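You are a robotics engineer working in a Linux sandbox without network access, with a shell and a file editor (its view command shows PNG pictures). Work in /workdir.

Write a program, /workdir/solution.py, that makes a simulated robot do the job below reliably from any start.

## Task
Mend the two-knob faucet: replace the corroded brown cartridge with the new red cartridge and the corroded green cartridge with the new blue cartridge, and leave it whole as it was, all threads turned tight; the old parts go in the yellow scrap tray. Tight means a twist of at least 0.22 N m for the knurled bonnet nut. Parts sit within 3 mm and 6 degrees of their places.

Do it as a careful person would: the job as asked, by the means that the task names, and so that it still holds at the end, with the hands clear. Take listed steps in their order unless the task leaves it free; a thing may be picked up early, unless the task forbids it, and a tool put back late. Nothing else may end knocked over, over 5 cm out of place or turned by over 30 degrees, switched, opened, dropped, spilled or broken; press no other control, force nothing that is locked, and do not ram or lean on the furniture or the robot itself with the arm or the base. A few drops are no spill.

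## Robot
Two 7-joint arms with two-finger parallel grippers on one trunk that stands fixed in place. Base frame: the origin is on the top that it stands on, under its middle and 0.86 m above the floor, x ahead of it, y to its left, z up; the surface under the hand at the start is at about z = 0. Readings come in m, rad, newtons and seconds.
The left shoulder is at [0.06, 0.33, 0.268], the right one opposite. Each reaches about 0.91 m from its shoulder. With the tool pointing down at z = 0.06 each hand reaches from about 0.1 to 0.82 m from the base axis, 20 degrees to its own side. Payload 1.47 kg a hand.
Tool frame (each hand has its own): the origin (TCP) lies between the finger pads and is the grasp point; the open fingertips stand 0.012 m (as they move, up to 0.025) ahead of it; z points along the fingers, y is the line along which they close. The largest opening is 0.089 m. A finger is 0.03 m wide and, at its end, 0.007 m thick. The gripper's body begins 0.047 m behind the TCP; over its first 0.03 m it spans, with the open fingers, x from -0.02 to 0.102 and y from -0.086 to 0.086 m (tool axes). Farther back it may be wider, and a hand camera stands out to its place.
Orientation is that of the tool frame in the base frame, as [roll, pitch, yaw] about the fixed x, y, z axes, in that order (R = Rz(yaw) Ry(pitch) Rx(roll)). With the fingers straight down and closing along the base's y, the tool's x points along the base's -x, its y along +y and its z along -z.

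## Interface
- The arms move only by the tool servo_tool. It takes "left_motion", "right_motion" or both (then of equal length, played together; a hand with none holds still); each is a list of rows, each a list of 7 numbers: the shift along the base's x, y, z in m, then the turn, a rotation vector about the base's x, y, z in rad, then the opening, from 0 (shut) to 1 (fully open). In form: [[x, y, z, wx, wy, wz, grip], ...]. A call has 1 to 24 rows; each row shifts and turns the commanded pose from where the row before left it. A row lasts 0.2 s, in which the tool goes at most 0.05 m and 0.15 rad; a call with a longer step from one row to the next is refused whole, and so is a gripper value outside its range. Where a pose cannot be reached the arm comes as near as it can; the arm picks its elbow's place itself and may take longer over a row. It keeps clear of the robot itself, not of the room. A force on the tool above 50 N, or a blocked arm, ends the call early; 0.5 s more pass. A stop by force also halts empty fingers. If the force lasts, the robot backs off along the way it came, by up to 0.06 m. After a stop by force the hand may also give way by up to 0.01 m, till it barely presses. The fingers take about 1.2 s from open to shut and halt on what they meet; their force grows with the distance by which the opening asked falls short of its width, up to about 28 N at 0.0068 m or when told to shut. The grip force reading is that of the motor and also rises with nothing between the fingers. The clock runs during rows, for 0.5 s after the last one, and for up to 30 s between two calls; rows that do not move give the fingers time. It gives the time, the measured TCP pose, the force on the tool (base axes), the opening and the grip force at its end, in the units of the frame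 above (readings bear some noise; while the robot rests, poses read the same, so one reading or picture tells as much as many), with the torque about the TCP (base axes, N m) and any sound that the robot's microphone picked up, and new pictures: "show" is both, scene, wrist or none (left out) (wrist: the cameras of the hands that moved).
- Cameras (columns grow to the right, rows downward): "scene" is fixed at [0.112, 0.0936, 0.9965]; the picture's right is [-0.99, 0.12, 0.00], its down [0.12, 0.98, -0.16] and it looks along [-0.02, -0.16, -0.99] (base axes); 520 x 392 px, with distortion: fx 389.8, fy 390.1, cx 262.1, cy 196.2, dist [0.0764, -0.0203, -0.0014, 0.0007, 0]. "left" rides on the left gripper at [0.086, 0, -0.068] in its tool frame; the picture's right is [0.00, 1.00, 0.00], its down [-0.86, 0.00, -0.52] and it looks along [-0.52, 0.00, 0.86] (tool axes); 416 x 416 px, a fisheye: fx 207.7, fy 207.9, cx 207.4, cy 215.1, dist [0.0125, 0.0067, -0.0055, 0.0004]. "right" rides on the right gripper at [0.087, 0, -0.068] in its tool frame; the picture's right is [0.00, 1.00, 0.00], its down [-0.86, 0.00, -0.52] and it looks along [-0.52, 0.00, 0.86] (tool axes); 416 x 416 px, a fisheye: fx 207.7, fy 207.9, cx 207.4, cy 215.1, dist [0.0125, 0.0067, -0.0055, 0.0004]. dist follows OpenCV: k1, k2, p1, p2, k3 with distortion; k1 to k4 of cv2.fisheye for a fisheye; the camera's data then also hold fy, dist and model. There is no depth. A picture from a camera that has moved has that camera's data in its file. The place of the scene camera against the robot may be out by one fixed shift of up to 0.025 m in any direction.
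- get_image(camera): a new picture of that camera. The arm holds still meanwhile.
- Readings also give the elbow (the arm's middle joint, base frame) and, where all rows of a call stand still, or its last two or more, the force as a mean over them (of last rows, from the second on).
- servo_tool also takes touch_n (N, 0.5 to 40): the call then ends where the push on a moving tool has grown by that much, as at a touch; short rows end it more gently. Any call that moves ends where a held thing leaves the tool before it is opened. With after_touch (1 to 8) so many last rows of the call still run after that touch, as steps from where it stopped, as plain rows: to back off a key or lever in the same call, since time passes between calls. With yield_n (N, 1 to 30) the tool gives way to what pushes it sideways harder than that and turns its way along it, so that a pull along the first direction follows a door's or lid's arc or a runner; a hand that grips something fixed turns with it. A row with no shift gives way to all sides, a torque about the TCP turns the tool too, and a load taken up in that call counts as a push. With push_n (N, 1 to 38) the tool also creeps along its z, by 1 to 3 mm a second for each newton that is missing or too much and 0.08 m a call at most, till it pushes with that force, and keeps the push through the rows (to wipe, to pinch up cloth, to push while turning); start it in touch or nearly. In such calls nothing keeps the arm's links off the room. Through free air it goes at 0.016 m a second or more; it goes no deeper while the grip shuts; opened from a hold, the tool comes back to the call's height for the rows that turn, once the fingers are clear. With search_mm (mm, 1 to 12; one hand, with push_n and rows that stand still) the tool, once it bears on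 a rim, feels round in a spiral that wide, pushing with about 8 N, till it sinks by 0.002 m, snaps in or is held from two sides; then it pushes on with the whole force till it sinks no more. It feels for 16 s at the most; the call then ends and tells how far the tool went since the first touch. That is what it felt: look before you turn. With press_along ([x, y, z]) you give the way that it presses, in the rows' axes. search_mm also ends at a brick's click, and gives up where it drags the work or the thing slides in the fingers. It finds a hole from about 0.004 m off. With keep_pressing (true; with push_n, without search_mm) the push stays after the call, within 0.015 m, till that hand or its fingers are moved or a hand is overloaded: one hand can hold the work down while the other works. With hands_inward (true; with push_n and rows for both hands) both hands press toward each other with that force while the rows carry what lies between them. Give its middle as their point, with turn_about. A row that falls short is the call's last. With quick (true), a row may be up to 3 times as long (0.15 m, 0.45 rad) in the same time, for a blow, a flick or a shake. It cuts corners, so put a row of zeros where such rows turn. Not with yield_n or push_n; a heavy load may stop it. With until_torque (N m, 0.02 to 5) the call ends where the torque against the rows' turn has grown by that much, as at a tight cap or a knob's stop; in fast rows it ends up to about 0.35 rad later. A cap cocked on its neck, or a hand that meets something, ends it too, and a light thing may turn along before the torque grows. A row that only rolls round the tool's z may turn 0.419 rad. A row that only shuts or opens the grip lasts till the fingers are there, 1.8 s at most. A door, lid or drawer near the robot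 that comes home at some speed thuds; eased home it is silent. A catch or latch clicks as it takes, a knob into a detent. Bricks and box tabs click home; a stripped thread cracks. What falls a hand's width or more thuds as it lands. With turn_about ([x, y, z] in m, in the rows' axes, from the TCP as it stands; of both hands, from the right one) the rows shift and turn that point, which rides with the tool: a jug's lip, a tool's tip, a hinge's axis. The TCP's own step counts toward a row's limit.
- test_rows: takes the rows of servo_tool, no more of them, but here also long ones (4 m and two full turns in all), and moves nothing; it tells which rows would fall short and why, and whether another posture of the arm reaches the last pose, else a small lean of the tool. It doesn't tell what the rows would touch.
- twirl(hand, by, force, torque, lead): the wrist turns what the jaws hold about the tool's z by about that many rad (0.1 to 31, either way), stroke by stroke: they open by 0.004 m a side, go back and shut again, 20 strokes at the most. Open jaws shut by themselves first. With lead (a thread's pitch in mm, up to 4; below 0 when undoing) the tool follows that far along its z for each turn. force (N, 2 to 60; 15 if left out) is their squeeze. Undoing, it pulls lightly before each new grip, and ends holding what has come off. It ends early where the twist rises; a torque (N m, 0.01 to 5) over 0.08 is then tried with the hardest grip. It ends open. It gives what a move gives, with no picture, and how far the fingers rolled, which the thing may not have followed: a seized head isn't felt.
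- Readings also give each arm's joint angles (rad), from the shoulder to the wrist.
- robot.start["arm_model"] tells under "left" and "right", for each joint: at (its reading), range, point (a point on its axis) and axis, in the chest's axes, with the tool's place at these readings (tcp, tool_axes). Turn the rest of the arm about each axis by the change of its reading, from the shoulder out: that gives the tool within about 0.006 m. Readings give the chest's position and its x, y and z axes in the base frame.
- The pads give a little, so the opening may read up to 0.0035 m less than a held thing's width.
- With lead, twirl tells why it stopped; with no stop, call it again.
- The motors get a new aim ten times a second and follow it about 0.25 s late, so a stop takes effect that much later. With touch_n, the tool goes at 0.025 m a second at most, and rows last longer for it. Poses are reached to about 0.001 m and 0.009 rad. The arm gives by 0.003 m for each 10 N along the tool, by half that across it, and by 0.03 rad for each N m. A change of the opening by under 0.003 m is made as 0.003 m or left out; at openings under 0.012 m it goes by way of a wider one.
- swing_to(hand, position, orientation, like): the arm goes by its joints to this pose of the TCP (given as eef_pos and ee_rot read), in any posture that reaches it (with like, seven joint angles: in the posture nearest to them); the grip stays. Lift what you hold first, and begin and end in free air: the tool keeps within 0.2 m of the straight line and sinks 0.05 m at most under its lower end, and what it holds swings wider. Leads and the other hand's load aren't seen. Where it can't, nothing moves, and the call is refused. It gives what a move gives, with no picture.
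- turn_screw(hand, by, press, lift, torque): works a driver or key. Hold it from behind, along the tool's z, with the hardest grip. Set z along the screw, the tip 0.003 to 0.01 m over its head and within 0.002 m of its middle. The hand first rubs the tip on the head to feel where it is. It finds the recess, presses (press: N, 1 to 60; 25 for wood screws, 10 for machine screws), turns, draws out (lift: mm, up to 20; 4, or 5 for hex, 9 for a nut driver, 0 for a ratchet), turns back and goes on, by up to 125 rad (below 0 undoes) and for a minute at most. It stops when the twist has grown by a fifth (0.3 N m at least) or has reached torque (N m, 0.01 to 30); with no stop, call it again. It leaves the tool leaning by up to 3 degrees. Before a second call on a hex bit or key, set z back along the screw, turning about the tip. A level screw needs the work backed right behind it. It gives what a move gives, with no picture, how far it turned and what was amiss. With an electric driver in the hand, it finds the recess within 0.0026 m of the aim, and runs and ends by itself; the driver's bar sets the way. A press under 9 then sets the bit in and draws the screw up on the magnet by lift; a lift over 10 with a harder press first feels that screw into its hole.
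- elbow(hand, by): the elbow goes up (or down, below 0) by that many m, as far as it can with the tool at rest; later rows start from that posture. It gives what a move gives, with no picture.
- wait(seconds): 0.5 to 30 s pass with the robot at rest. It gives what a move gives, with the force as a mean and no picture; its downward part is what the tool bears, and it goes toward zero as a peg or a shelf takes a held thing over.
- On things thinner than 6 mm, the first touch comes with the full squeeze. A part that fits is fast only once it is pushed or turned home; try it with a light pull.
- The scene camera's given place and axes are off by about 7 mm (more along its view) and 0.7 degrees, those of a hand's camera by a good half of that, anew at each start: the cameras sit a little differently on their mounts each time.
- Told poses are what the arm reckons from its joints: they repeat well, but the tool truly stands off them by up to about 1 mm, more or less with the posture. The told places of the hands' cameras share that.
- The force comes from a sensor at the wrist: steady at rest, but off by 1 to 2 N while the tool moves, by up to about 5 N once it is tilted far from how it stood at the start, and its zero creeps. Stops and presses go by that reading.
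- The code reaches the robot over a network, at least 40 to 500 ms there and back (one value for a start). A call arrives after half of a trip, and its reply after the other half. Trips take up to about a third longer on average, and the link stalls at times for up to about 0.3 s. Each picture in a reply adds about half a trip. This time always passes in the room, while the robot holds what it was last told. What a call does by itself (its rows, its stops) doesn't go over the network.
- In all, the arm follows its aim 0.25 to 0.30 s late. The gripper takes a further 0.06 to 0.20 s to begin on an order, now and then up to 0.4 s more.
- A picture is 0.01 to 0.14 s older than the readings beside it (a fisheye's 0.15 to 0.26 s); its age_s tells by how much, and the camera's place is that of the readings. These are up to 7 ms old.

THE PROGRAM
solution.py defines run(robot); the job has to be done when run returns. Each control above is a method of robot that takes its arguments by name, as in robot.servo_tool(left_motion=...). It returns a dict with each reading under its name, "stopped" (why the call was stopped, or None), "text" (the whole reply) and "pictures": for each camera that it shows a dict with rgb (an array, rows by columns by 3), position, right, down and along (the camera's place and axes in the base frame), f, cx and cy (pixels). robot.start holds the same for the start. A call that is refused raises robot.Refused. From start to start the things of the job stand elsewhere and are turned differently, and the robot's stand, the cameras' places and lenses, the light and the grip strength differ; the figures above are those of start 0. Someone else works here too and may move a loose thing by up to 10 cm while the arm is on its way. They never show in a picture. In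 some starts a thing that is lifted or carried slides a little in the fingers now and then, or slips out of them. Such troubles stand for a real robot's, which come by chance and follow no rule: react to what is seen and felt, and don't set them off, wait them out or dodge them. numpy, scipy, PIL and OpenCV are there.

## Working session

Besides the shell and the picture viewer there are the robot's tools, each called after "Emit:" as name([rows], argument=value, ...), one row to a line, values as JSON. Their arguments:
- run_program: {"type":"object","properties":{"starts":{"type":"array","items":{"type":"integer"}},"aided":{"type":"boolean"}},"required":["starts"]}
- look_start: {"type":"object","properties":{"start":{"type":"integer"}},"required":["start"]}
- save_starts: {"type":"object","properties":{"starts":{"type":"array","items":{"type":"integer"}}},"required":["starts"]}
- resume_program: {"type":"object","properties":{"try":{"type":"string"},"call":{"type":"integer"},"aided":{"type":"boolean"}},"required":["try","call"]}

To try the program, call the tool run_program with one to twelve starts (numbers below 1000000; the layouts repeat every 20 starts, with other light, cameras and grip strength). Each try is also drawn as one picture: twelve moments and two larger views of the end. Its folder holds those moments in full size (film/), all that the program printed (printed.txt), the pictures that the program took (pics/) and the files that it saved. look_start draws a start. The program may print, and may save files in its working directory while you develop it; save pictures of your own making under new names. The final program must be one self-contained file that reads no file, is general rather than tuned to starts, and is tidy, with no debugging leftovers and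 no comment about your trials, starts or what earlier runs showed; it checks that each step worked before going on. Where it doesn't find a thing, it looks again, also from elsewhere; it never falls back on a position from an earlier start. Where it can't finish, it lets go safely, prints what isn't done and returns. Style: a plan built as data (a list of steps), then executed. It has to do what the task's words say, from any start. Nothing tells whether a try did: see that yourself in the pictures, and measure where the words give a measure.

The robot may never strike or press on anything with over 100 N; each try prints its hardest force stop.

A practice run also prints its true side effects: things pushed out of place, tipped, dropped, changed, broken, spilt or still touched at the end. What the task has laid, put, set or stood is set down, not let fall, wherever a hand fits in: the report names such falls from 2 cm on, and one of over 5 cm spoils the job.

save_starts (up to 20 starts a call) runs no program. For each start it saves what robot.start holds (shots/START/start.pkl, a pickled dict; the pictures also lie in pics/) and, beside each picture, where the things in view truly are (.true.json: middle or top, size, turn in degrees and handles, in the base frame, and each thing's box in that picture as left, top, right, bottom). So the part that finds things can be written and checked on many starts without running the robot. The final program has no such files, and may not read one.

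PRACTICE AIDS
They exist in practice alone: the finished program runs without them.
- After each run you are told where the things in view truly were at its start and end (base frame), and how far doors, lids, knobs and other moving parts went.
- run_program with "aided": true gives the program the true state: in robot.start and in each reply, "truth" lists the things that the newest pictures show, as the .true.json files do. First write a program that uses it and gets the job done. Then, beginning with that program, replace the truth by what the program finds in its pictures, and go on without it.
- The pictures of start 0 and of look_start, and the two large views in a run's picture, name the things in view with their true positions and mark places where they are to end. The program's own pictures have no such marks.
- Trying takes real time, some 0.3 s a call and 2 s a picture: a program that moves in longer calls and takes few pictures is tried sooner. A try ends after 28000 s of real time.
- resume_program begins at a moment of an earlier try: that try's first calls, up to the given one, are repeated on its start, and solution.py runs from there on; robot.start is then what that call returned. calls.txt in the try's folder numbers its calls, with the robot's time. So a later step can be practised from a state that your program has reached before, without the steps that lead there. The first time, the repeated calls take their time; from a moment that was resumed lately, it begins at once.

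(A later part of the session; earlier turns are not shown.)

View /workdir/runs/021_start6/film.png

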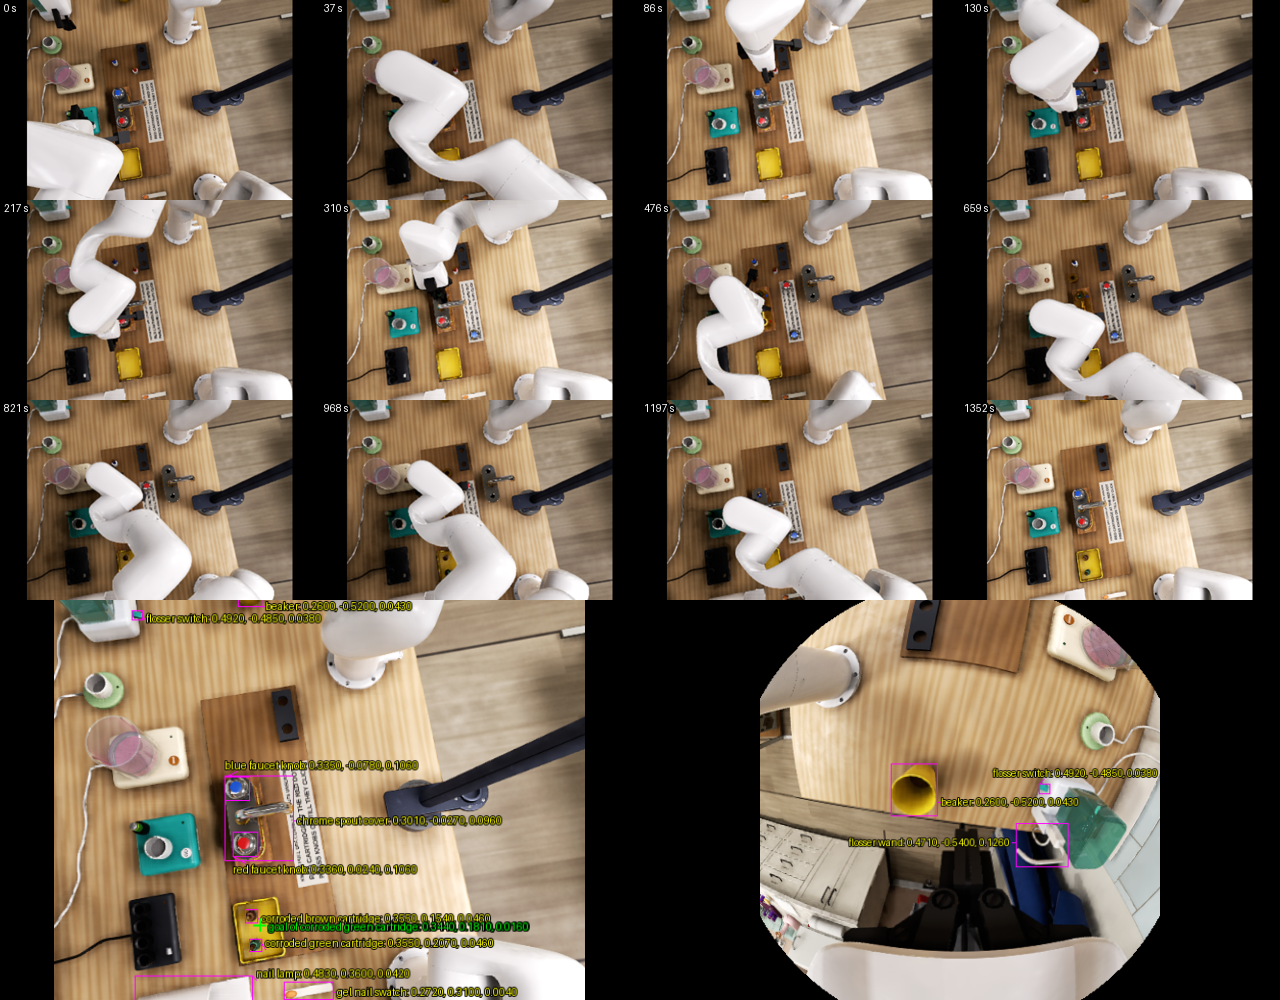

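```bash
cd /workdir && for r in 021_start6 021_start14 021_start7; do echo $r; W=330 dev/L $r "===== ('insert" | grep -v "view\|> lower\|> confirm\|> park\|> pick\|> stand" | awk '/> feel_in/{p=1} /< press|> regrip|> take_off|=====/{if(p)print; p=0} p||/< sight|< confirm/' | grep -v "^ *#[0-9]* [lr] t[0-9]* [0-9]* \[" | sed -e 's/ j7 [-0-9.]* / /; s/Tz -\?0.0[0-2]\? //; s/it sank and bears again, or is held from two sides/SANK/' | awk '/fit_cover/{exit} {print}' | cut -c1-250; done
```

```text
021_start6
    < sight_faucet [0.3365 -0.0271 0. ] yaw 0.007 ERR [2.5 -1.1] ty -89.0
      < confirm (True, 'q 0.71', '[0.269 -0.176 0.042] tilt 0 ERR [2.6 -1.1 -0.] tt 0 ty 45.0')
  > feel_in left 
     #343 l t540 1 {'touch_n': 2.5} [0.3359 0.0238 0.1272] F [-0.3, 0.7, -3.7] g 0.0148 TOUCH 
     #344 l t550 3 {'push_n': 22, 'search_mm': 3} [0.3394 0.0269 0.1114] F [0.2, -0.5, -5.0] g 0.0148 SANK ['the left tool went since the first touch: [0.0031, 0.0036, -0.0129]']
  > press red cartridge 
     #351 l t560 1 {'touch_n': 3} [0.3364 0.0244 0.1421] F [-0.1, 0.6, 0.5] g 0.0 TOUCH 
     #352 l t563 8 {'push_n': 25} [0.3363 0.0223 0.1412] F [-8.6, 7.5, 23.4] Tz -0.05 g 0.0 
     #354 l t565 1 {'touch_n': 3} [0.3368 0.0244 0.1412] F [-0.4, 0.6, 0.8] g 0.0 TOUCH 
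  < press (0.0054, False)
    < sight_faucet [0.3365 -0.0262 0. ] yaw 0.000 ERR [1.5 -1.2] ty -90.0
      < confirm (True, 'q 0.70', '[0.252 0.031 0.042] tilt 0 ERR [-0.2 -0.5 0.] tt 0 ty 135.0')
    < sight_faucet [0.3361 -0.027 0. ] yaw 0.006 ERR [2.1 -1.] ty -90.0
      < confirm (True, 'q 0.79', '[0.254 0.031 0.042] tilt 0 ERR [1.5 -0.8 0.] tt 0 ty 135.0')
  > feel_in left 
     #410 l t638 1 {'touch_n': 2.5} [0.3348 0.0241 0.1269] F [-0.2, 0.4, -3.5] g 0.0148 TOUCH 
     #411 l t642 3 {'push_n': 22, 'search_mm': 3} [0.336 0.0241 0.1076] F [-1.2, 1.2, 0.0] g 0.0148 SANK ['the left tool went since the first touch: [-0.0001, 0.0006, -0.0194]']
  > press red cartridge 
     #416 l t649 1 {'touch_n': 3} [0.3362 0.0238 0.1369] F [-0.7, 0.5, 1.2] g 0.0 TOUCH 
     #417 l t652 8 {'push_n': 25} [0.3365 0.0234 0.1367] F [-7.4, 6.4, 23.5] g 0.0 
     #419 l t654 1 {'touch_n': 3} [0.3357 0.0245 0.1369] F [-0.2, -0.4, 1.1] g 0.0 TOUCH 
  < press (0.0011, False)
    < sight_faucet [0.3363 -0.0272 0. ] yaw 0.004 ERR [2.3 -1.2] ty -90.0
      < confirm (True, 'q 0.24', '[0.364 -0.163 0.021] tilt 0 ERR [4. 2.2 -0.5] tt 0 ty -8.0')
  > feel_in left 
     #447 l t692 2 {'touch_n': 2.5} [0.3357 0.0232 0.1066] F [-0.7, 0.1, -0.2] g 0.0376 TOUCH 
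     #448 l t701 3 {'push_n': 8, 'search_mm': 3} [0.3356 0.0218 0.0973] F [0.1, -0.3, 0.5] Tz -0.05 g 0.0372 SANK ['the left tool went since the first touch: [-0.001, -0.0016, -0.0095]']
   #449 l t706 13 {'until_torque': 0.15, 'push_n': 3} [0.3365 0.0241 0.0959] F [1.4, 5.7, 1.5] g 0.0356 
  > regrip left red nut 
  < sight_faucet [0.3365 -0.0274 0. ] yaw -0.008 ERR [1.5 -0.4] ty -90.0
    < confirm (True, 'q 0.35', '[0.304 -0.179 0.021] tilt 0 ERR [4.1 -3. -0.5] tt 0 ty 81.0')
  < sight_faucet [0.3373 -0.0276 0. ] yaw 0.003 ERR [2.3 -0.6] ty -90.0
  < confirm (True, 'q 0.52', '[0.345 0.181 0.023] tilt 0 ERR [0.7 -0.4 0.] tt 0 ty -90.0')
    < sight_faucet [0.3373 -0.027 0. ] yaw 0.003 ERR [2.3 -1.] ty -90.0
      < confirm (True, 'q 0.65', '[0.345 -0.224 0.042] tilt 0 ERR [2.1 -1. 0.] tt 0 ty -171.0')
  > feel_in left 
     #584 l t926 1 {'touch_n': 2.5} [0.3378 -0.0787 0.1283] F [0.1, -0.6, -0.1] g 0.0148 TOUCH 
     #585 l t934 3 {'push_n': 22, 'search_mm': 3} [0.336 -0.0787 0.1216] F [0.1, 0.0, -0.4] g 0.0148 SANK ['the left tool went since the first touch: [-0.0017, -0.0001, -0.0066]']
     #586 l t951 3 {'push_n': 22, 'search_mm': 3} [0.3341 -0.078 0.117] F [2.3, 1.9, 6.8] Tz 0.08 g 0.0148 ['the left tool went since the first touch: [-0.002, 0.0011, -0.0045]']
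     #587 l t968 3 {'push_n': 22, 'search_mm': 3} [0.3335 -0.0771 0.1133] F [-0.5, -1.6, 9.4] Tz -0.15 g 0.0148 ['the left tool went since the first touch: [-0.0008, 0.0008, -0.0038]']
  > press blue cartridge 
     #594 l t978 1 {'touch_n': 3} [0.3378 -0.0785 0.1438] F [0.1, 0.8, 0.7] g 0.0 TOUCH 
     #595 l t980 8 {'push_n': 25} [0.3412 -0.0829 0.1413] F [-1.0, 3.4, 25.3] g 0.0 
     #597 l t983 1 {'touch_n': 3} [0.3379 -0.0774 0.1373] F [0.0, 0.3, -0.3] g 0.0 TOUCH 
  < press (0.0015, False)
    < sight_faucet [0.3368 -0.027 0. ] yaw -0.008 ERR [1.8 -1.] ty -90.0
      < confirm (True, 'q 0.30', '[0.304 -0.177 0.021] tilt 0 ERR [3.7 -0.9 -0.5] tt 0 ty 81.0')
  > feel_in left 
     #623 l t1018 2 {'touch_n': 2.5} [0.3369 -0.0779 0.1271] F [0.1, 0.0, 0.1] g 0.0368 TOUCH 
     #624 l t1023 3 {'push_n': 8, 'search_mm': 3} [0.3343 -0.0772 0.1049] F [0.0, -0.2, 0.4] g 0.0356 SANK ['the left tool went since the first touch: [-0.0027, 0.0014, -0.0221]']
     #625 l t1032 3 {'push_n': 8, 'search_mm': 3} [0.3355 -0.0788 0.0991] F [-0.3, 0.1, 0.4] g 0.0356 SANK ['the left tool went since the first touch: [0.0011, -0.0017, -0.0056]']
     #626 l t1050 3 {'push_n': 8, 'search_mm': 3} [0.3359 -0.0802 0.0955] F [-0.3, 1.4, 7.6] Tz -0.05 g 0.0356 ['the left tool went since the first touch: [0.0005, -0.0013, -0.0037]']
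   #627 l t1055 13 {'until_torque': 0.15, 'push_n': 3} [0.3377 -0.0793 0.0943] F [5.5, -2.0, -0.7] g 0.0356 
  > regrip left blue nut 
    < sight_faucet [0.3374 -0.0279 0. ] yaw -0.006 ERR [2.4 -0.9] ty -90.0
      < confirm (True, 'q 0.36', '[0.104 -0.1 0.052] tilt 0 ERR [2.1 0. -0.] tt 0 ty -90.0')
  > feel_in left 
     #692 l t1163 2 {'touch_n': 2.5} [0.3251 -0.0276 0.1345] F [-0.3, 0.6, -2.6] g 0.0208 TOUCH 
   #693 l t1164 1 {'touch_n': 4} [0.3249 -0.0276 0.1346] F [-0.9, 0.9, -2.9] Tz 0.03 g 0.0208 
===== ('fit_knob', 'red knob') calls 695 t 1167.2 real 19:26:49
    < sight_faucet [0.3364 -0.0274 0. ] yaw -0.007 ERR [1.4 -0.4] ty -90.0
      < confirm (True, 'q 0.74', '[0.23 -0.108 0.028] tilt 0 ERR [-0.7 -0.9 0.] tt 0 ty 61.0')
  > feel_in left 
     #718 l t1201 1 {'touch_n': 2.5} [0.3371 0.0234 0.1365] F [-0.2, 0.3, 0.1] g 0.0404 TOUCH 
     #719 l t1209 3 {'push_n': 8, 'search_mm': 3} [0.336 0.0257 0.1198] F [-0.8, 0.4, 0.5] Tz -0.03 g 0.0404 SANK ['the left tool went since the first touch: [-0.0012, 0.0025, -0.0165]']
  > press red knob 
     #724 l t1216 1 {'touch_n': 3} [0.3373 0.0234 0.1475] F [-0.1, 0.4, -0.1] g 0.0 TOUCH 
     #725 l t1219 8 {'push_n': 38} [0.3378 0.0225 0.146] F [-12.5, 12.8, 38.2] g 0.0 ['heard: snap']
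     #727 l t1221 1 {'touch_n': 3} [0.3366 0.0243 0.1462] F [-1.0, 1.4, 1.2] g 0.0 TOUCH 
  < press (-0.0001, True)
    < sight_faucet [0.3363 -0.0275 0. ] yaw -0.005 ERR [1.3 -0.5] ty -90.0
      < confirm (True, 'q 0.54', '[0.234 0.091 0.028] tilt 0 ERR [2.4 0.7 0.] tt 0 ty -149.0')
  > feel_in right 
     #756 r t1268 1 {'touch_n': 2.5} [0.3363 -0.0778 0.143] F [-1.0, -0.5, 0.9] Tz 0.05 g 0.0408 TOUCH 
     #757 r t1274 3 {'push_n': 8, 'search_mm': 3} [0.3343 -0.0761 0.1272] F [-0.1, -0.1, 2.2] Tz 0.04 g 0.0408 SANK ['the right tool went since the first touch: [-0.0023, 0.0018, -0.0161]']
     #758 r t1283 3 {'push_n': 8, 'search_mm': 3} [0.3353 -0.0767 0.127] F [-2.2, -0.6, 2.0] Tz 0.05 g 0.0408 SANK ['the right tool went since the first touch: [0.0009, -0.0007, 0.0002]']
     #759 r t1289 3 {'push_n': 8, 'search_mm': 3} [0.3339 -0.077 0.1273] F [0.0, -0.5, 0.9] Tz 0.06 g 0.0408 SANK ['the right tool went since the first touch: [-0.0016, -0.0004, 0.0007]']
     TROUBLE the blue knob does not go onto its seat
   TROUBLE the blue knob does not go onto its seat
> back_off 
   #760 r t1292 8 {'yield_n': 1.5} [0.3335 -0.0771 0.157] F [-0.7, -0.4, -0.7] Tz 0.04 g 0.0408 
> fit_knob blue knob
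  > bring blue knob 
  > feel_in right 
     #765 r t1297 1 {'touch_n': 2.5} [0.3358 -0.0791 0.1431] F [-1.1, -0.6, 0.7] Tz 0.05 g 0.0408 TOUCH 
     #766 r t1305 3 {'push_n': 8, 'search_mm': 3} [0.3352 -0.0763 0.1269] F [-1.1, -0.1, 1.1] Tz 0.05 g 0.0408 SANK ['the right tool went since the first touch: [-0.0009, 0.0026, -0.0162]']
     #767 r t1323 3 {'push_n': 8, 'search_mm': 3} [0.3347 -0.0773 0.1267] F [-1.0, 1.0, 6.2] Tz 0.06 g 0.0408 ['the right tool went since the first touch: [-0.0008, -0.0009, -0.0001]']
  > press blue knob 
     #774 r t1333 1 {'touch_n': 3} [0.3361 -0.0788 0.1472] F [-0.8, -0.1, 0.7] Tz 0.06 g 0.0 TOUCH 
     #775 r t1335 8 {'push_n': 38} [0.3371 -0.0785 0.1458] F [-14.3, -12.8, 39.2] Tz 0.07 g 0.0 ['heard: snap']
     #777 r t1337 1 {'touch_n': 3} [0.3356 -0.0787 0.146] F [-0.5, -1.1, 1.0] Tz 0.05 g 0.0 TOUCH 
  < press (-0.0003, True)
  < sight_faucet [0.3358 -0.0264 0. ] yaw -0.001 ERR [-0.2 0.6] ty -90.0
021_start14
    < sight_faucet [0.2844 -0.03 -0. ] yaw 0.004 ERR [-0.6 -0.] ty -90.0
      < confirm (True, 'q 0.61', '[0.341 -0.051 0.042] tilt 0 ERR [-0.1 0.3 -0.] tt 0 ty 23.0')
  > feel_in left 
     #355 l t499 1 {'touch_n': 2.5} [0.2842 0.0213 0.129] F [0.7, -1.6, -1.9] g 0.0148 TOUCH 
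     #356 l t512 3 {'push_n': 22, 'search_mm': 3} [0.2825 0.0184 0.1179] F [-0.8, 1.4, 0.6] g 0.0148 SANK ['the left tool went since the first touch: [-0.0022, -0.0025, -0.0105]']
     #357 l t529 3 {'push_n': 22, 'search_mm': 3} [0.2845 0.0197 0.1135] F [3.5, 6.5, 7.0] Tz 0.06 g 0.0148 ['the left tool went since the first touch: [0.002, 0.0012, -0.0045]']
  > press red cartridge 
     #364 l t538 1 {'touch_n': 3} [0.2841 0.0204 0.1434] F [0.4, 0.0, 0.6] g 0.0 TOUCH 
     #365 l t540 8 {'push_n': 25} [0.285 0.019 0.1427] F [-3.3, 6.8, 22.7] Tz -0.08 g 0.0 
     #367 l t542 1 {'touch_n': 3} [0.2852 0.0192 0.1429] F [0.3, 0.7, 1.3] g 0.0 TOUCH 
  < press (0.0071, False)
    < sight_faucet [0.2846 -0.0294 -0. ] yaw 0.003 ERR [-0.4 0.6] ty -90.0
      < confirm (True, 'q 0.84', '[0.191 -0.119 0.042] tilt 0 ERR [-0.8 0.3 0.] tt 0 ty 30.0')
    < sight_faucet [0.2842 -0.0266 -0. ] yaw -0.003 ERR [-0.8 0.4] ty -90.0
      < confirm (True, 'q 0.83', '[0.191 -0.118 0.042] tilt 0 ERR [-0.7 0.5 0.] tt 0 ty 30.0')
  > feel_in left 
     #418 l t598 1 {'touch_n': 2.5} [0.2844 0.0235 0.1274] F [1.0, -0.3, -0.3] g 0.0148 TOUCH 
     #419 l t601 3 {'push_n': 22, 'search_mm': 3} [0.285 0.0232 0.1212] F [-0.1, 0.5, -1.5] Tz 0.03 g 0.0148 SANK ['the left tool went since the first touch: [0.0006, -0.0004, -0.0062]']
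     #420 l t610 3 {'push_n': 22, 'search_mm': 3} [0.2868 0.0264 0.1185] F [0.7, 0.7, -0.3] g 0.0148 SANK ['the left tool went since the first touch: [0.0015, 0.0036, -0.0027]']
     #421 l t620 3 {'push_n': 22, 'search_mm': 3} [0.2852 0.0268 0.1115] F [0.4, -0.5, -3.1] Tz 0.06 g 0.0148 SANK ['the left tool went since the first touch: [-0.0016, 0.0008, -0.0066]']
  > press red cartridge 
     #426 l t627 1 {'touch_n': 3} [0.2845 0.0254 0.1419] F [0.3, 0.9, 0.4] g 0.0 TOUCH 
     #427 l t629 8 {'push_n': 25} [0.2861 0.0217 0.1405] F [-2.8, 5.1, 24.5] Tz -0.03 g 0.0 
     #429 l t631 1 {'touch_n': 3} [0.2842 0.0239 0.1397] F [0.2, 0.5, 0.1] g 0.0 TOUCH 
  < press (0.0039, False)
    < sight_faucet [0.284 -0.0255 -0. ] yaw -0.004 ERR [-1. 0.5] ty -90.0
      < confirm (True, 'q 0.75', '[0.316 0.196 0.042] tilt 0 ERR [-0.5 -0.2 0.] tt 0 ty -33.0')
    < sight_faucet [0.2838 -0.0221 -0. ] yaw 0.001 ERR [-0.2 -0.1] ty -90.0
      < confirm (True, 'q 0.70', '[0.315 0.196 0.042] tilt 0 ERR [-0.9 0.5 0.] tt 0 ty -33.0')
  > feel_in left 
     #487 l t708 1 {'touch_n': 2.5} [0.2847 0.0297 0.1277] F [0.8, -0.8, -4.9] g 0.0148 TOUCH 
     #488 l t723 3 {'push_n': 22, 'search_mm': 3} [0.2837 0.0262 0.1146] F [-0.2, 1.0, -1.4] g 0.0148 SANK ['the left tool went since the first touch: [-0.0012, -0.0026, -0.0126]']
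  > press red cartridge 
     #494 l t730 1 {'touch_n': 3} [0.284 0.0295 0.1455] F [0.2, 0.2, 0.8] g 0.0 TOUCH 
     #495 l t732 8 {'push_n': 25} [0.2858 0.0277 0.1447] F [-2.4, 8.8, 24.5] Tz -0.03 g 0.0 
     #497 l t734 1 {'touch_n': 3} [0.285 0.0276 0.1447] F [-0.2, 0.8, 1.7] g 0.0 TOUCH 
  < press (0.0089, False)
    < sight_faucet [0.2831 -0.0224 -0. ] yaw 0.007 ERR [-0.9 -0.4] ty -89.0
      < confirm (True, 'q 0.74', '[0.314 0.2 0.042] tilt 0 ERR [-1. -0.3 0.] tt 0 ty -93.0')
    < sight_faucet [0.2828 -0.0184 -0. ] yaw 0.007 ERR [-0.2 0.6] ty -90.0
      < confirm (True, 'q 0.76', '[0.314 0.199 0.042] tilt 0 ERR [-0.8 -0.8 0.] tt 0 ty -93.0')
  > feel_in left 
     #554 l t819 1 {'touch_n': 2.5} [0.283 0.0308 0.1285] F [0.5, -0.6, -0.3] g 0.0148 TOUCH 
     #555 l t826 3 {'push_n': 22, 'search_mm': 3} [0.284 0.0298 0.123] F [0.1, 0.5, 0.3] g 0.0148 SANK ['the left tool went since the first touch: [0.0011, -0.0011, -0.0054]']
     #556 l t844 3 {'push_n': 22, 'search_mm': 3} [0.2834 0.0291 0.1182] F [-6.2, 3.8, 8.9] Tz 0.11 g 0.0148 ['the left tool went since the first touch: [-0.0004, -0.0007, -0.0047]']
     #557 l t861 3 {'push_n': 22, 'search_mm': 3} [0.2824 0.0324 0.1135] F [-6.6, 0.4, 8.1] Tz -0.04 g 0.0148 ['the left tool went since the first touch: [-0.0012, 0.0034, -0.0047]']
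  > press red cartridge 
     #564 l t869 1 {'touch_n': 3} [0.2828 0.0331 0.1446] F [-0.1, 1.0, 0.9] g 0.0 TOUCH 
     #565 l t871 8 {'push_n': 25} [0.2844 0.0297 0.1431] F [-3.1, 5.9, 24.2] Tz 0.03 g 0.0 
     #567 l t873 1 {'touch_n': 3} [0.284 0.0304 0.1406] F [-0.3, 1.3, 1.7] g 0.0 TOUCH 
  < press (0.0048, False)
    < sight_faucet [0.283 -0.0183 -0. ] yaw 0.018 ERR [-0. -0.3] ty -89.0
      < confirm (True, 'q 0.69', '[0.309 0.194 0.042] tilt 0 ERR [-0.7 0.6 0.] tt 0 ty -119.0')
    < sight_faucet [0.2823 -0.0146 -0. ] yaw 0.017 ERR [-0.7 0.4] ty -89.0
      < confirm (True, 'q 0.69', '[0.309 0.194 0.042] tilt 0 ERR [-1. 0.7 0.] tt 0 ty -119.0')
  > feel_in left 
     #624 l t943 1 {'touch_n': 2.5} [0.2826 0.0366 0.1287] F [0.4, -0.6, -0.7] g 0.0148 TOUCH 
     #625 l t951 3 {'push_n': 22, 'search_mm': 3} [0.2832 0.0359 0.1208] F [-0.9, 1.7, 0.6] g 0.0148 SANK ['the left tool went since the first touch: [0.0, -0.0003, -0.0077]']
     #626 l t964 3 {'push_n': 22, 'search_mm': 3} [0.2816 0.0341 0.1155] F [0.2, 1.4, 0.1] g 0.0148 SANK ['the left tool went since the first touch: [-0.0015, -0.0017, -0.0054]']
  > press red cartridge 
     #633 l t972 1 {'touch_n': 3} [0.281 0.037 0.1448] F [0.1, 1.2, 1.0] g 0.0 TOUCH 
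     #634 l t974 8 {'push_n': 25} [0.2825 0.0343 0.1439] F [-4.0, 9.2, 27.0] Tz 0.03 g 0.0 
     #636 l t976 1 {'touch_n': 3} [0.2824 0.0339 0.144] F [-0.4, 0.9, 1.1] g 0.0 TOUCH 
  < press (0.0082, False)
    < sight_faucet [0.2816 -0.0149 -0. ] yaw 0.025 ERR [-0.4 0.1] ty -89.0
      < confirm (True, 'q 0.77', '[0.23 -0.144 0.042] tilt 0 ERR [-0.5 0.8 0.] tt 0 ty -118.0')
021_start7
    < sight_faucet [0.2887 -0.0812 0. ] yaw 0.001 ERR [2.7 -0.2] ty -90.0
      < confirm (True, 'q 0.74', '[0.193 0.05 0.042] tilt 0 ERR [-0.7 -0.1 0.] tt 0 ty -19.0')
  > feel_in right 
     #480 r t702 1 {'touch_n': 2.5} [0.289 -0.0302 0.1309] F [-0.4, 0.1, 1.0] g 0.0148 TOUCH 
     #481 r t713 3 {'push_n': 22, 'search_mm': 3} [0.2858 -0.0251 0.1192] F [-0.1, -0.5, 0.7] g 0.0148 SANK ['the right tool went since the first touch: [-0.0036, 0.0045, -0.0117]']
     #482 r t726 3 {'push_n': 22, 'search_mm': 3} [0.2869 -0.0299 0.1133] F [-0.8, -0.2, 1.0] g 0.0148 SANK ['the right tool went since the first touch: [0.0009, -0.0049, -0.0058]']
  > press red cartridge 
     #487 r t732 1 {'touch_n': 3} [0.2889 -0.03 0.1444] F [-0.4, -0.2, 0.8] g 0.0 TOUCH 
     #488 r t734 8 {'push_n': 25} [0.2902 -0.0277 0.1435] F [-5.7, -4.5, 23.5] Tz 0.06 g 0.0 
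     #490 r t736 1 {'touch_n': 3} [0.2908 -0.0287 0.1434] F [-0.6, -1.0, 1.8] g 0.0 TOUCH 
  < press (0.0076, False)
    < sight_faucet [0.2864 -0.0804 0. ] yaw 0.006 ERR [0.4 0.6] ty -90.0
      < confirm (True, 'q 0.83', '[0.182 0.069 0.042] tilt 0 ERR [0.9 0.2 0.] tt 0 ty -15.0')
    < sight_faucet [0.2858 -0.08 0. ] yaw 0.004 ERR [0.8 -0.] ty -90.0
      < confirm (True, 'q 0.82', '[0.182 0.069 0.042] tilt 0 ERR [0.6 0.1 0.] tt 0 ty -15.0')
  > feel_in right 
     #547 r t801 1 {'touch_n': 2.5} [0.2858 -0.0285 0.1275] F [1.1, 1.5, -1.3] g 0.0151 TOUCH 
     #548 r t818 3 {'push_n': 22, 'search_mm': 3} [0.2826 -0.0287 0.1177] F [-0.1, 0.5, 0.5] Tz 0.03 g 0.0148 SANK ['the right tool went since the first touch: [-0.0034, -0.0004, -0.0092]']
     #549 r t836 3 {'push_n': 22, 'search_mm': 3} [0.2852 -0.0285 0.1129] F [1.4, 0.7, 6.9] Tz 0.03 g 0.0148 ['the right tool went since the first touch: [0.0025, 0.0001, -0.0049]']
  > press red cartridge 
     #556 r t844 1 {'touch_n': 3} [0.2847 -0.0284 0.1435] F [0.5, -0.2, 1.0] g 0.0 TOUCH 
     #557 r t846 8 {'push_n': 25} [0.2867 -0.0262 0.1424] F [-6.7, -5.4, 26.3] Tz 0.05 g 0.0 
     #559 r t848 1 {'touch_n': 3} [0.2869 -0.0271 0.1423] F [-0.7, -1.0, 2.1] g 0.0 TOUCH 
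  < press (0.0065, False)
    < sight_faucet [0.2855 -0.0801 0. ] yaw 0.005 ERR [0.5 -0.1] ty -90.0
      < confirm (True, 'q 0.83', '[0.19 0.059 0.042] tilt 0 ERR [0. 0.1 0.] tt 0 ty -11.0')
    < sight_faucet [0.2853 -0.08 0. ] yaw 0.004 ERR [0.3 0.] ty -90.0
      < confirm (True, 'q 0.83', '[0.19 0.059 0.042] tilt 0 ERR [0.1 0.2 0.] tt 0 ty -11.0')
  > feel_in right 
     #616 r t911 1 {'touch_n': 2.5} [0.2858 -0.029 0.1281] F [0.6, 0.9, -0.1] g 0.0148 TOUCH 
     #617 r t928 3 {'push_n': 22, 'search_mm': 3} [0.2862 -0.0264 0.1175] F [4.3, -0.5, 8.0] Tz 0.09 g 0.0148 ['the right tool went since the first touch: [0.0002, 0.0022, -0.0105]']
     #618 r t947 3 {'push_n': 22, 'search_mm': 3} [0.2887 -0.0296 0.1111] F [0.2, 0.0, 0.7] Tz 0.07 g 0.0148 SANK ['the right tool went since the first touch: [0.0027, -0.0032, -0.0065]']
  > press red cartridge 
     #625 r t955 1 {'touch_n': 3} [0.2853 -0.0291 0.1425] F [-0.1, -0.4, 0.9] g 0.0 TOUCH 
     #626 r t957 8 {'push_n': 25} [0.2861 -0.0266 0.1417] F [-6.9, -5.7, 25.0] g 0.0 
     #628 r t959 1 {'touch_n': 3} [0.2864 -0.0271 0.142] F [-0.2, -1.2, 1.9] g 0.0 TOUCH 
  < press (0.0062, False)
    < sight_faucet [0.2856 -0.0801 0. ] yaw 0.000 ERR [0.6 -0.1] ty -90.0
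      < confirm (True, 'q 0.83', '[0.19 0.06 0.042] tilt 0 ERR [-0.2 0.6 0.] tt 0 ty -12.0')
    < sight_faucet [0.2853 -0.08 0. ] yaw 0.001 ERR [0.3 0.] ty -90.0
      < confirm (True, 'q 0.82', '[0.19 0.06 0.042] tilt 0 ERR [-0.2 1. 0.] tt 0 ty -12.0')
  > feel_in right 
     #679 r t1018 1 {'touch_n': 2.5} [0.2855 -0.0288 0.1281] F [0.1, 0.3, 0.5] g 0.0148 TOUCH 
     #680 r t1023 3 {'push_n': 22, 'search_mm': 3} [0.2863 -0.0279 0.1223] F [-0.1, 0.1, 0.9] g 0.0148 SANK ['the right tool went since the first touch: [0.0007, 0.0007, -0.0057]']
     #681 r t1035 3 {'push_n': 22, 'search_mm': 3} [0.2825 -0.0306 0.1192] F [-0.3, 0.2, 1.3] g 0.0148 SANK ['the right tool went since the first touch: [-0.0038, -0.0029, -0.0031]']
     #682 r t1047 3 {'push_n': 22, 'search_mm': 3} [0.2866 -0.0308 0.1145] F [-0.4, 0.4, 0.5] g 0.0148 SANK ['the right tool went since the first touch: [0.0039, 0.0, -0.0045]']
  > press red cartridge 
     #689 r t1055 1 {'touch_n': 3} [0.2851 -0.0297 0.1452] F [-0.1, 0.3, 1.2] g 0.0 TOUCH 
     #690 r t1057 8 {'push_n': 25} [0.2881 -0.0258 0.1437] F [-3.5, -3.3, 24.7] Tz -0.05 g 0.0 
     #692 r t1059 1 {'touch_n': 3} [0.287 -0.0285 0.1369] F [-0.9, -0.7, 2.0] g 0.0 TOUCH 
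  < press (0.0011, False)
    < sight_faucet [0.2854 -0.0801 0. ] yaw -0.002 ERR [0.4 -0.1] ty -90.0
      < confirm (True, 'q 0.41', '[0.202 -0.02 0.021] tilt 0 ERR [0.4 1.1 -0.5] tt 0 ty -13.0')
  > feel_in right 
     #716 r t1086 2 {'touch_n': 2.5} [0.2852 -0.029 0.1064] F [-0.4, -0.2, 0.8] g 0.0375 TOUCH 
     #717 r t1095 3 {'push_n': 8, 'search_mm': 3} [0.2849 -0.0284 0.0969] F [0.0, -0.2, 1.1] g 0.0372 SANK ['the right tool went since the first touch: [-0.001, 0.0001, -0.0092]']
   #718 r t1098 13 {'until_torque': 0.15, 'push_n': 3} [0.2844 -0.0278 0.0957] F [-2.3, 1.3, 2.3] g 0.0372 
  > regrip right red nut 
  < sight_faucet [0.2852 -0.0797 0. ] yaw -0.006 ERR [0.2 0.3] ty -91.0
    < confirm (True, 'q 0.30', '[0.181 0.053 0.021] tilt 0 ERR [0.5 1.6 -0.5] tt 0 ty 22.0')
  < sight_faucet [0.2854 -0.0798 0. ] yaw 0.001 ERR [0.4 0.2] ty -90.0
  < confirm (True, 'q 0.43', '[0.295 0.127 0.023] tilt 0 ERR [1.3 0.3 0.] tt 0 ty -90.0')
    < sight_faucet [0.2851 -0.0808 0. ] yaw 0.002 ERR [0.1 0.2] ty -90.0
      < confirm (True, 'q 0.41', '[0.29 -0.235 0.042] tilt 0 ERR [1.5 1. 0.] tt 0 ty -153.0')
  > feel_in left 
     #856 l t1293 1 {'touch_n': 2.5} [0.2859 -0.1314 0.1273] F [1.4, -1.4, -1.8] g 0.0148 TOUCH 
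     #857 l t1297 3 {'push_n': 22, 'search_mm': 3} [0.2857 -0.1315 0.1076] F [-0.3, 0.3, 0.8] Tz 0.03 g 0.0148 SANK ['the left tool went since the first touch: [-0.0003, 0.0002, -0.0189]']
  > press blue cartridge 
     #864 l t1306 1 {'touch_n': 3} [0.2856 -0.1321 0.1372] F [0.2, -0.4, 1.0] g 0.0 TOUCH 
     #865 l t1308 8 {'push_n': 25} [0.2864 -0.1327 0.1366] F [-2.5, 8.3, 24.3] g 0.0 
     #867 l t1310 1 {'touch_n': 3} [0.2848 -0.1317 0.1367] F [-0.8, 0.4, 2.2] g 0.0 TOUCH 
  < press (0.0009, False)
    < sight_faucet [0.2876 -0.0813 0. ] yaw 0.001 ERR [2.6 -0.3] ty -90.0
      < confirm (True, 'q 0.59', '[0.181 0.049 0.021] tilt 0 ERR [0.5 -0.7 -0.5] tt 0 ty 22.0')
  > feel_in right 
     #893 r t1346 2 {'touch_n': 2.5} [0.2874 -0.1319 0.1066] F [-0.1, 0.0, -0.1] g 0.0372 TOUCH 
     #894 r t1354 3 {'push_n': 8, 'search_mm': 3} [0.2845 -0.1336 0.0969] F [0.4, 1.1, 1.2] g 0.0361 SANK ['the right tool went since the first touch: [-0.0042, -0.0023, -0.0092]']
   #895 r t1358 13 {'until_torque': 0.15, 'push_n': 3} [0.2845 -0.1332 0.0957] F [-0.2, -0.7, 1.1] Tz 0.03 g 0.0361 
  > regrip right blue nut 
    < sight_faucet [0.2857 -0.0809 0. ] yaw -0.007 ERR [0.7 0.1] ty -90.0
      < confirm (True, 'q 0.71', '[0.075 -0.131 0.052] tilt 0 ERR [4. -0.1 -0.] tt 0 ty -90.0')
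  > feel_in left 
     #955 l t1448 2 {'touch_n': 2.5} [0.274 -0.0814 0.1406] F [-0.1, -0.1, -1.7] g 0.0207 TOUCH 
     #956 l t1453 3 {'push_n': 8, 'search_mm': 3} [0.2761 -0.0796 0.1344] F [-0.3, 0.2, -1.3] g 0.0207 SANK ['the left tool went since the first touch: [0.0017, 0.0029, -0.006]']
   #957 l t1454 1 {'touch_n': 4} [0.2753 -0.0807 0.1346] F [2.5, 0.3, -2.8] Tz -0.04 g 0.0207 
===== ('fit_knob', 'red knob') calls 959 t 1456.9 real 19:34:52
    < sight_faucet [0.2868 -0.0807 0. ] yaw -0.002 ERR [1.8 0.3] ty -90.0
      < confirm (True, 'q 0.76', '[0.182 -0.163 0.028] tilt 0 ERR [1.7 0.4 0.] tt 0 ty 60.0')
  > feel_in left 
     #983 l t1488 1 {'touch_n': 2.5} [0.2872 -0.0301 0.1356] F [0.0, 0.0, -0.7] g 0.0403 TOUCH 
     #984 l t1495 3 {'push_n': 8, 'search_mm': 3} [0.2855 -0.029 0.1197] F [1.4, -0.6, 0.7] g 0.0403 SANK ['the left tool went since the first touch: [-0.0013, 0.0007, 0.0005]']
  > press red knob 
     #989 l t1502 1 {'touch_n': 3} [0.2873 -0.0301 0.1477] F [-0.1, 0.0, 1.2] g 0.0 TOUCH 
     #990 l t1504 8 {'push_n': 38} [0.2883 -0.0311 0.1463] F [-8.0, 12.9, 36.9] g 0.0 ['heard: snap']
     #992 l t1506 1 {'touch_n': 3} [0.2865 -0.0295 0.1466] F [1.3, 0.0, 1.5] g 0.0 TOUCH 
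  < press (0.0003, True)
    < sight_faucet [0.2871 -0.0811 0. ] yaw -0.010 ERR [2.1 -0.1] ty -90.0
      < confirm (True, 'q 0.74', '[0.311 -0.313 0.028] tilt 0 ERR [1.9 0.3 0.] tt 0 ty -90.0')
  > feel_in left 
     #1018 l t1542 1 {'touch_n': 2.5} [0.2866 -0.1322 0.1346] F [0.0, -0.1, 0.0] g 0.0403 TOUCH 
     #1019 l t1549 3 {'push_n': 8, 'search_mm': 3} [0.2848 -0.1313 0.1195] F [0.7, -0.8, 1.1] g 0.0403 SANK ['the left tool went since the first touch: [-0.0013, 0.0016, 0.0001]']
  > press blue knob 
     #1025 l t1557 1 {'touch_n': 3} [0.2871 -0.1326 0.1479] F [-0.2, 0.0, 1.1] g 0.0 TOUCH 
     #1026 l t1559 8 {'push_n': 38} [0.2883 -0.1332 0.1465] F [-6.8, 16.4, 37.5] g 0.0 ['heard: snap']
     #1028 l t1561 1 {'touch_n': 3} [0.2868 -0.1321 0.1468] F [0.8, 0.2, 1.6] g 0.0 TOUCH 
  < press (0.0005, True)
  < sight_faucet [0.2876 -0.0818 0. ] yaw 0.001 ERR [2.6 0.2] ty -90.0
```

```bash
cd /workdir && grep -ln "search_mm\|yield_n" dev/exp*.py; for f in dev/exp9.py dev/exp10.py; do echo "## $f"; cut -c1-220 $f | head -60; done; ls runs/01[0-3]*
```

```text
dev/exp10.py
dev/exp7.py
dev/exp8.py
dev/exp9.py
## dev/exp9.py
def settle(a,p,r=None,n=2):
    r=a.aim_rot if r is None else r
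    a.move(p,r)
    for i in range(n):
        e=p-a.pos
        if np.linalg.norm(e[:2])<0.0005: break
        a.play([[*(0.7*e),0,0,0,a.opening]])
def roll_to(a,j7):
    n=math.ceil(abs(j7-a.joints[6])/0.41)
    ax=-UP if a.side=='right' else UP
    a.play([[0,0,0,*(ax*(j7-a.joints[6])/n),a.opening]]*n)
def job(robot):
    rd=boot(robot,15)
    a=Arm(robot,rd,'right'); a.opening=0
    a.jaws(0.035); a.move(at_height(a.aim,0.15),DOWN); a.jaws(0); snap(a,'x','new red','body')
    B=vec(0.3360,0.0210,0)
    a.move(at_height(B,0.145),DOWN); a.shift(vec(0,0,-0.02),touch_n=3); say(a,'stem top')
    a.move(at_height(B,0.16),DOWN,gap=0.055)
    N=vec(0.236,-0.098,0)
    a.move(at_height(N,0.16)); a.move(at_height(N,0.08)); snap(a,'nut','nut')
    settle(a,at_height(N,0.038)); a.jaws(0); say(a,'nut grip'); held(a,'grip','knurled bonnet nut')
    a.move(at_height(a.aim,0.15)); roll_to(a,-2.8); a.move(at_height(B,0.15))
    r=a.aim_rot
    for off in [(0,0),(1.5,0),(0,-2.5),(-2,2),(0,0)]:
        log('====',off)
        settle(a,at_height(B+vec(*off,0)/1000,0.135),r); say(a,'over'); held(a,'over','knurled bonnet nut')
        a.shift(vec(0,0,-0.045),touch_n=2.5); say(a,'touch')
        for i in range(3):
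            if a.pos[2]<0.097: break
            a.play([[0]*7]*3,push_n=8,search_mm=3); say(a,'search')
        held(a,'on','knurled bonnet nut')
        if off!=(0,0) or NS[0]<7:
            a.shift(vec(0,0,0.04),step=0.004,yield_n=1.5); say(a,'up')
    done=False; tot=0
    for i in range(8):
        for j in range(4):
            fast=tot<14
            try:
                a.play([[0,0,0,0,0,-0.35,0]]*4 if fast else [[0,0,0,0,0,-0.1,0]]*14,until_torque=0.15,push_n=3,**({'yield_n':2} if i==1 else {}))
            except robot.Refused as e:
                log('refused',e); a.play([[0,0,0,0,0,-0.14,0]]*10,until_torque=0.15,push_n=3)
            say(a,'  screw %.1f'%tot); tot+=1.4
            if rd['stopped']: done=True; break
        if done: break
        a.jaws(0.05); z=a.pos[2]; snap(a,'screwing','nut'); roll_to(a,-2.8); a.move(at_height(B,z),r); a.jaws(0); say(a,'regrip')
    a.jaws(0.05); z=a.pos[2]; roll_to(a,-2.8); a.move(at_height(B,z),r); a.jaws(0); say(a,'regrip')
    for j in range(45):
        a.play([[0,0,0,0,0,-0.05,0]]); log('  tighten %.3f'%a.joints[6],a.torque,a.force,[x for x in rd['text'].split('\n') if 'heard' in x]); 
        if j%5==0: snap(a,'t','nut')
        if 'crack' in rd['text']: break
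    a.jaws(0.05); a.move(at_height(a.aim,0.18)); snap(a,'tight','nut','body')
## dev/exp10.py
def settle(a,p,r=None,n=2):
    r=a.aim_rot if r is None else r
    a.move(p,r)
    for i in range(n):
        e=p-a.pos
        if np.linalg.norm(e[:2])<0.0005: break
        a.play([[*(0.7*e),0,0,0,a.opening]])
def job(robot):
    global T0
    rd=boot(robot,15)
    a=Arm(robot,rd,'right'); a.opening=0.05/FULL_GAP
    G=vec(0.315+0.022,-0.399,0); name='chrome spout cover'
    p=vec(0.3,0,0.24); a.swing(p,DOWN,a.chain.posture(p,DOWN)); log(a.joints); say(a); a.move(at_height(G,0.2),DOWN); log(a.joints); snap(a,'c','cover')
    settle(a,at_height(G,0.091),DOWN); a.jaws(0); held(a,'grip',name)
    a.move(at_height(G,0.22)); B=vec(0.336-0.012,-0.03,0); a.move(at_height(B,0.22))
    for off in [(0,0,0),(1.5,0,0),(0,-2,0),(0,0,2),(-2,2,-2),(3,0,0),(0,0,0)]:
        log('====',off); r=down(math.radians(-0.7+off[2]))
        settle(a,at_height(B+vec(*off)/1000,0.21),r); held(a,'over',name)
        a.shift(vec(0,0,-0.08),touch_n=2.5); say(a,'touch')
        for i in range(3):
            if a.pos[2]<0.138: break
            a.play([[0]*7]*3,push_n=8,search_mm=3); say(a,'search')
        held(a,'on',name)
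        if NS[0]<16:
            a.shift(vec(0,0,0.21-a.pos[2]),step=0.008); say(a,'up')
    a.jaws(0.045); a.move(at_height(a.aim,0.21),DOWN); snap(a,'covered','cover','body','new red')
    name='red faucet knob'; K=vec(0.236,0.06,0); r=down(-math.pi/2)
    a.swing(at_height(K,0.23),r,a.chain.posture(at_height(K,0.23),r)); log(a.joints); a.move(at_height(K,0.21),r,gap=0.056); a.move(at_height(K,0.1)); snap(a,'k','red f'); K=at_height(C(name),0)
    settle(a,at_height(K,0.0405)); a.jaws(0); held(a,'grip',name)
    a.move(at_height(K,0.17)); B=vec(0.336,0.021,0); a.move(at_height(vec(0.336,0.06,0),0.17)); 
    for off in [(2,0,0),(0,-2,0),(-2,2,0),(0,0,0)]:
        log('====',off)
        settle(a,at_height(B+vec(*off)/1000,0.146),r); held(a,'over',name)
        a.shift(vec(0,0,-0.035),touch_n=2.5); say(a,'touch')
        if a.pos[2]>0.128: a.play([[0]*7]*3,push_n=8,search_mm=3); say(a,'search')
        held(a,'on',name)
        if off!=(0,0,0): a.shift(vec(0,0,0.15-a.pos[2]),step=0.004,yield_n=1.5); say(a,'up')
    for i in range(3):
        a.play([[0]*7]*8,push_n=(15,28,36)[i],yield_n=1.5); say(a,'push')
    a.resume(); a.shift(vec(0,0,0.002)); say(a,'relax'); a.shift(vec(0,0,0.003)); say(a,'tug'); a.shift(vec(0,0,0.002)); say(a,'tug')
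    a.jaws(0.056); a.move(at_height(a.aim,0.2)); snap(a,'done','red f','body','cover')
runs/010_start15:
calls.txt
film
film.png
log.txt
pics
printed.txt
s001_x.pkl
s002_grip.pkl
s003_over.pkl
s004_over.pkl
s005_in.pkl
s006_over.pkl
s007_in.pkl
s008_over.pkl
s009_in.pkl
s010_over.pkl
s011_in.pkl
s012_over.pkl
s013_in.pkl
s014_over.pkl
s015_in.pkl
s016_over.pkl
s017_in.pkl
s018_over.pkl
s019_in.pkl
solution.py

runs/011_start15:
calls.txt
film
film.png
log.txt
pics
printed.txt
s001_x.pkl
s002_nut.pkl
s003_grip.pkl
s004_over.pkl
s005_on.pkl
s006_over.pkl
s007_on.pkl
s008_over.pkl
s009_on.pkl
s010_over.pkl
s011_on.pkl
s012_over.pkl
s013_on.pkl
s014_screwing.pkl
s015_screwing.pkl
s016_screwing.pkl
s017_t.pkl
s018_t.pkl
s019_t.pkl
s020_t.pkl
s021_t.pkl
s022_t.pkl
s023_t.pkl
s024_t.pkl
s025_t.pkl
s026_tight.pkl
solution.py

runs/012_start15:
calls.txt
film
film.png
log.txt
pics
printed.txt
s001_c.pkl
s002_grip.pkl
s003_over.pkl
s004_on.pkl
s005_over.pkl
s006_on.pkl
s007_over.pkl
s008_on.pkl
s009_over.pkl
s010_on.pkl
s011_over.pkl
s012_on.pkl
s013_over.pkl
s014_on.pkl
s015_over.pkl
s016_on.pkl
s017_covered.pkl
s018_k.pkl
solution.py

runs/013_start15:
calls.txt
film
film.png
log.txt
pics
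printed.txt
s001_c.pkl
s002_grip.pkl
s003_over.pkl
s004_on.pkl
s005_over.pkl
s006_on.pkl
s007_over.pkl
s008_on.pkl
s009_over.pkl
s010_on.pkl
s011_over.pkl
s012_on.pkl
s013_over.pkl
s014_on.pkl
s015_over.pkl
s016_on.pkl
s017_covered.pkl
s018_k.pkl
s019_grip.pkl
s020_over.pkl
s021_on.pkl
s022_over.pkl
s023_on.pkl
s024_over.pkl
s025_on.pkl
s026_over.pkl
s027_on.pkl
s028_done.pkl
solution.py
```

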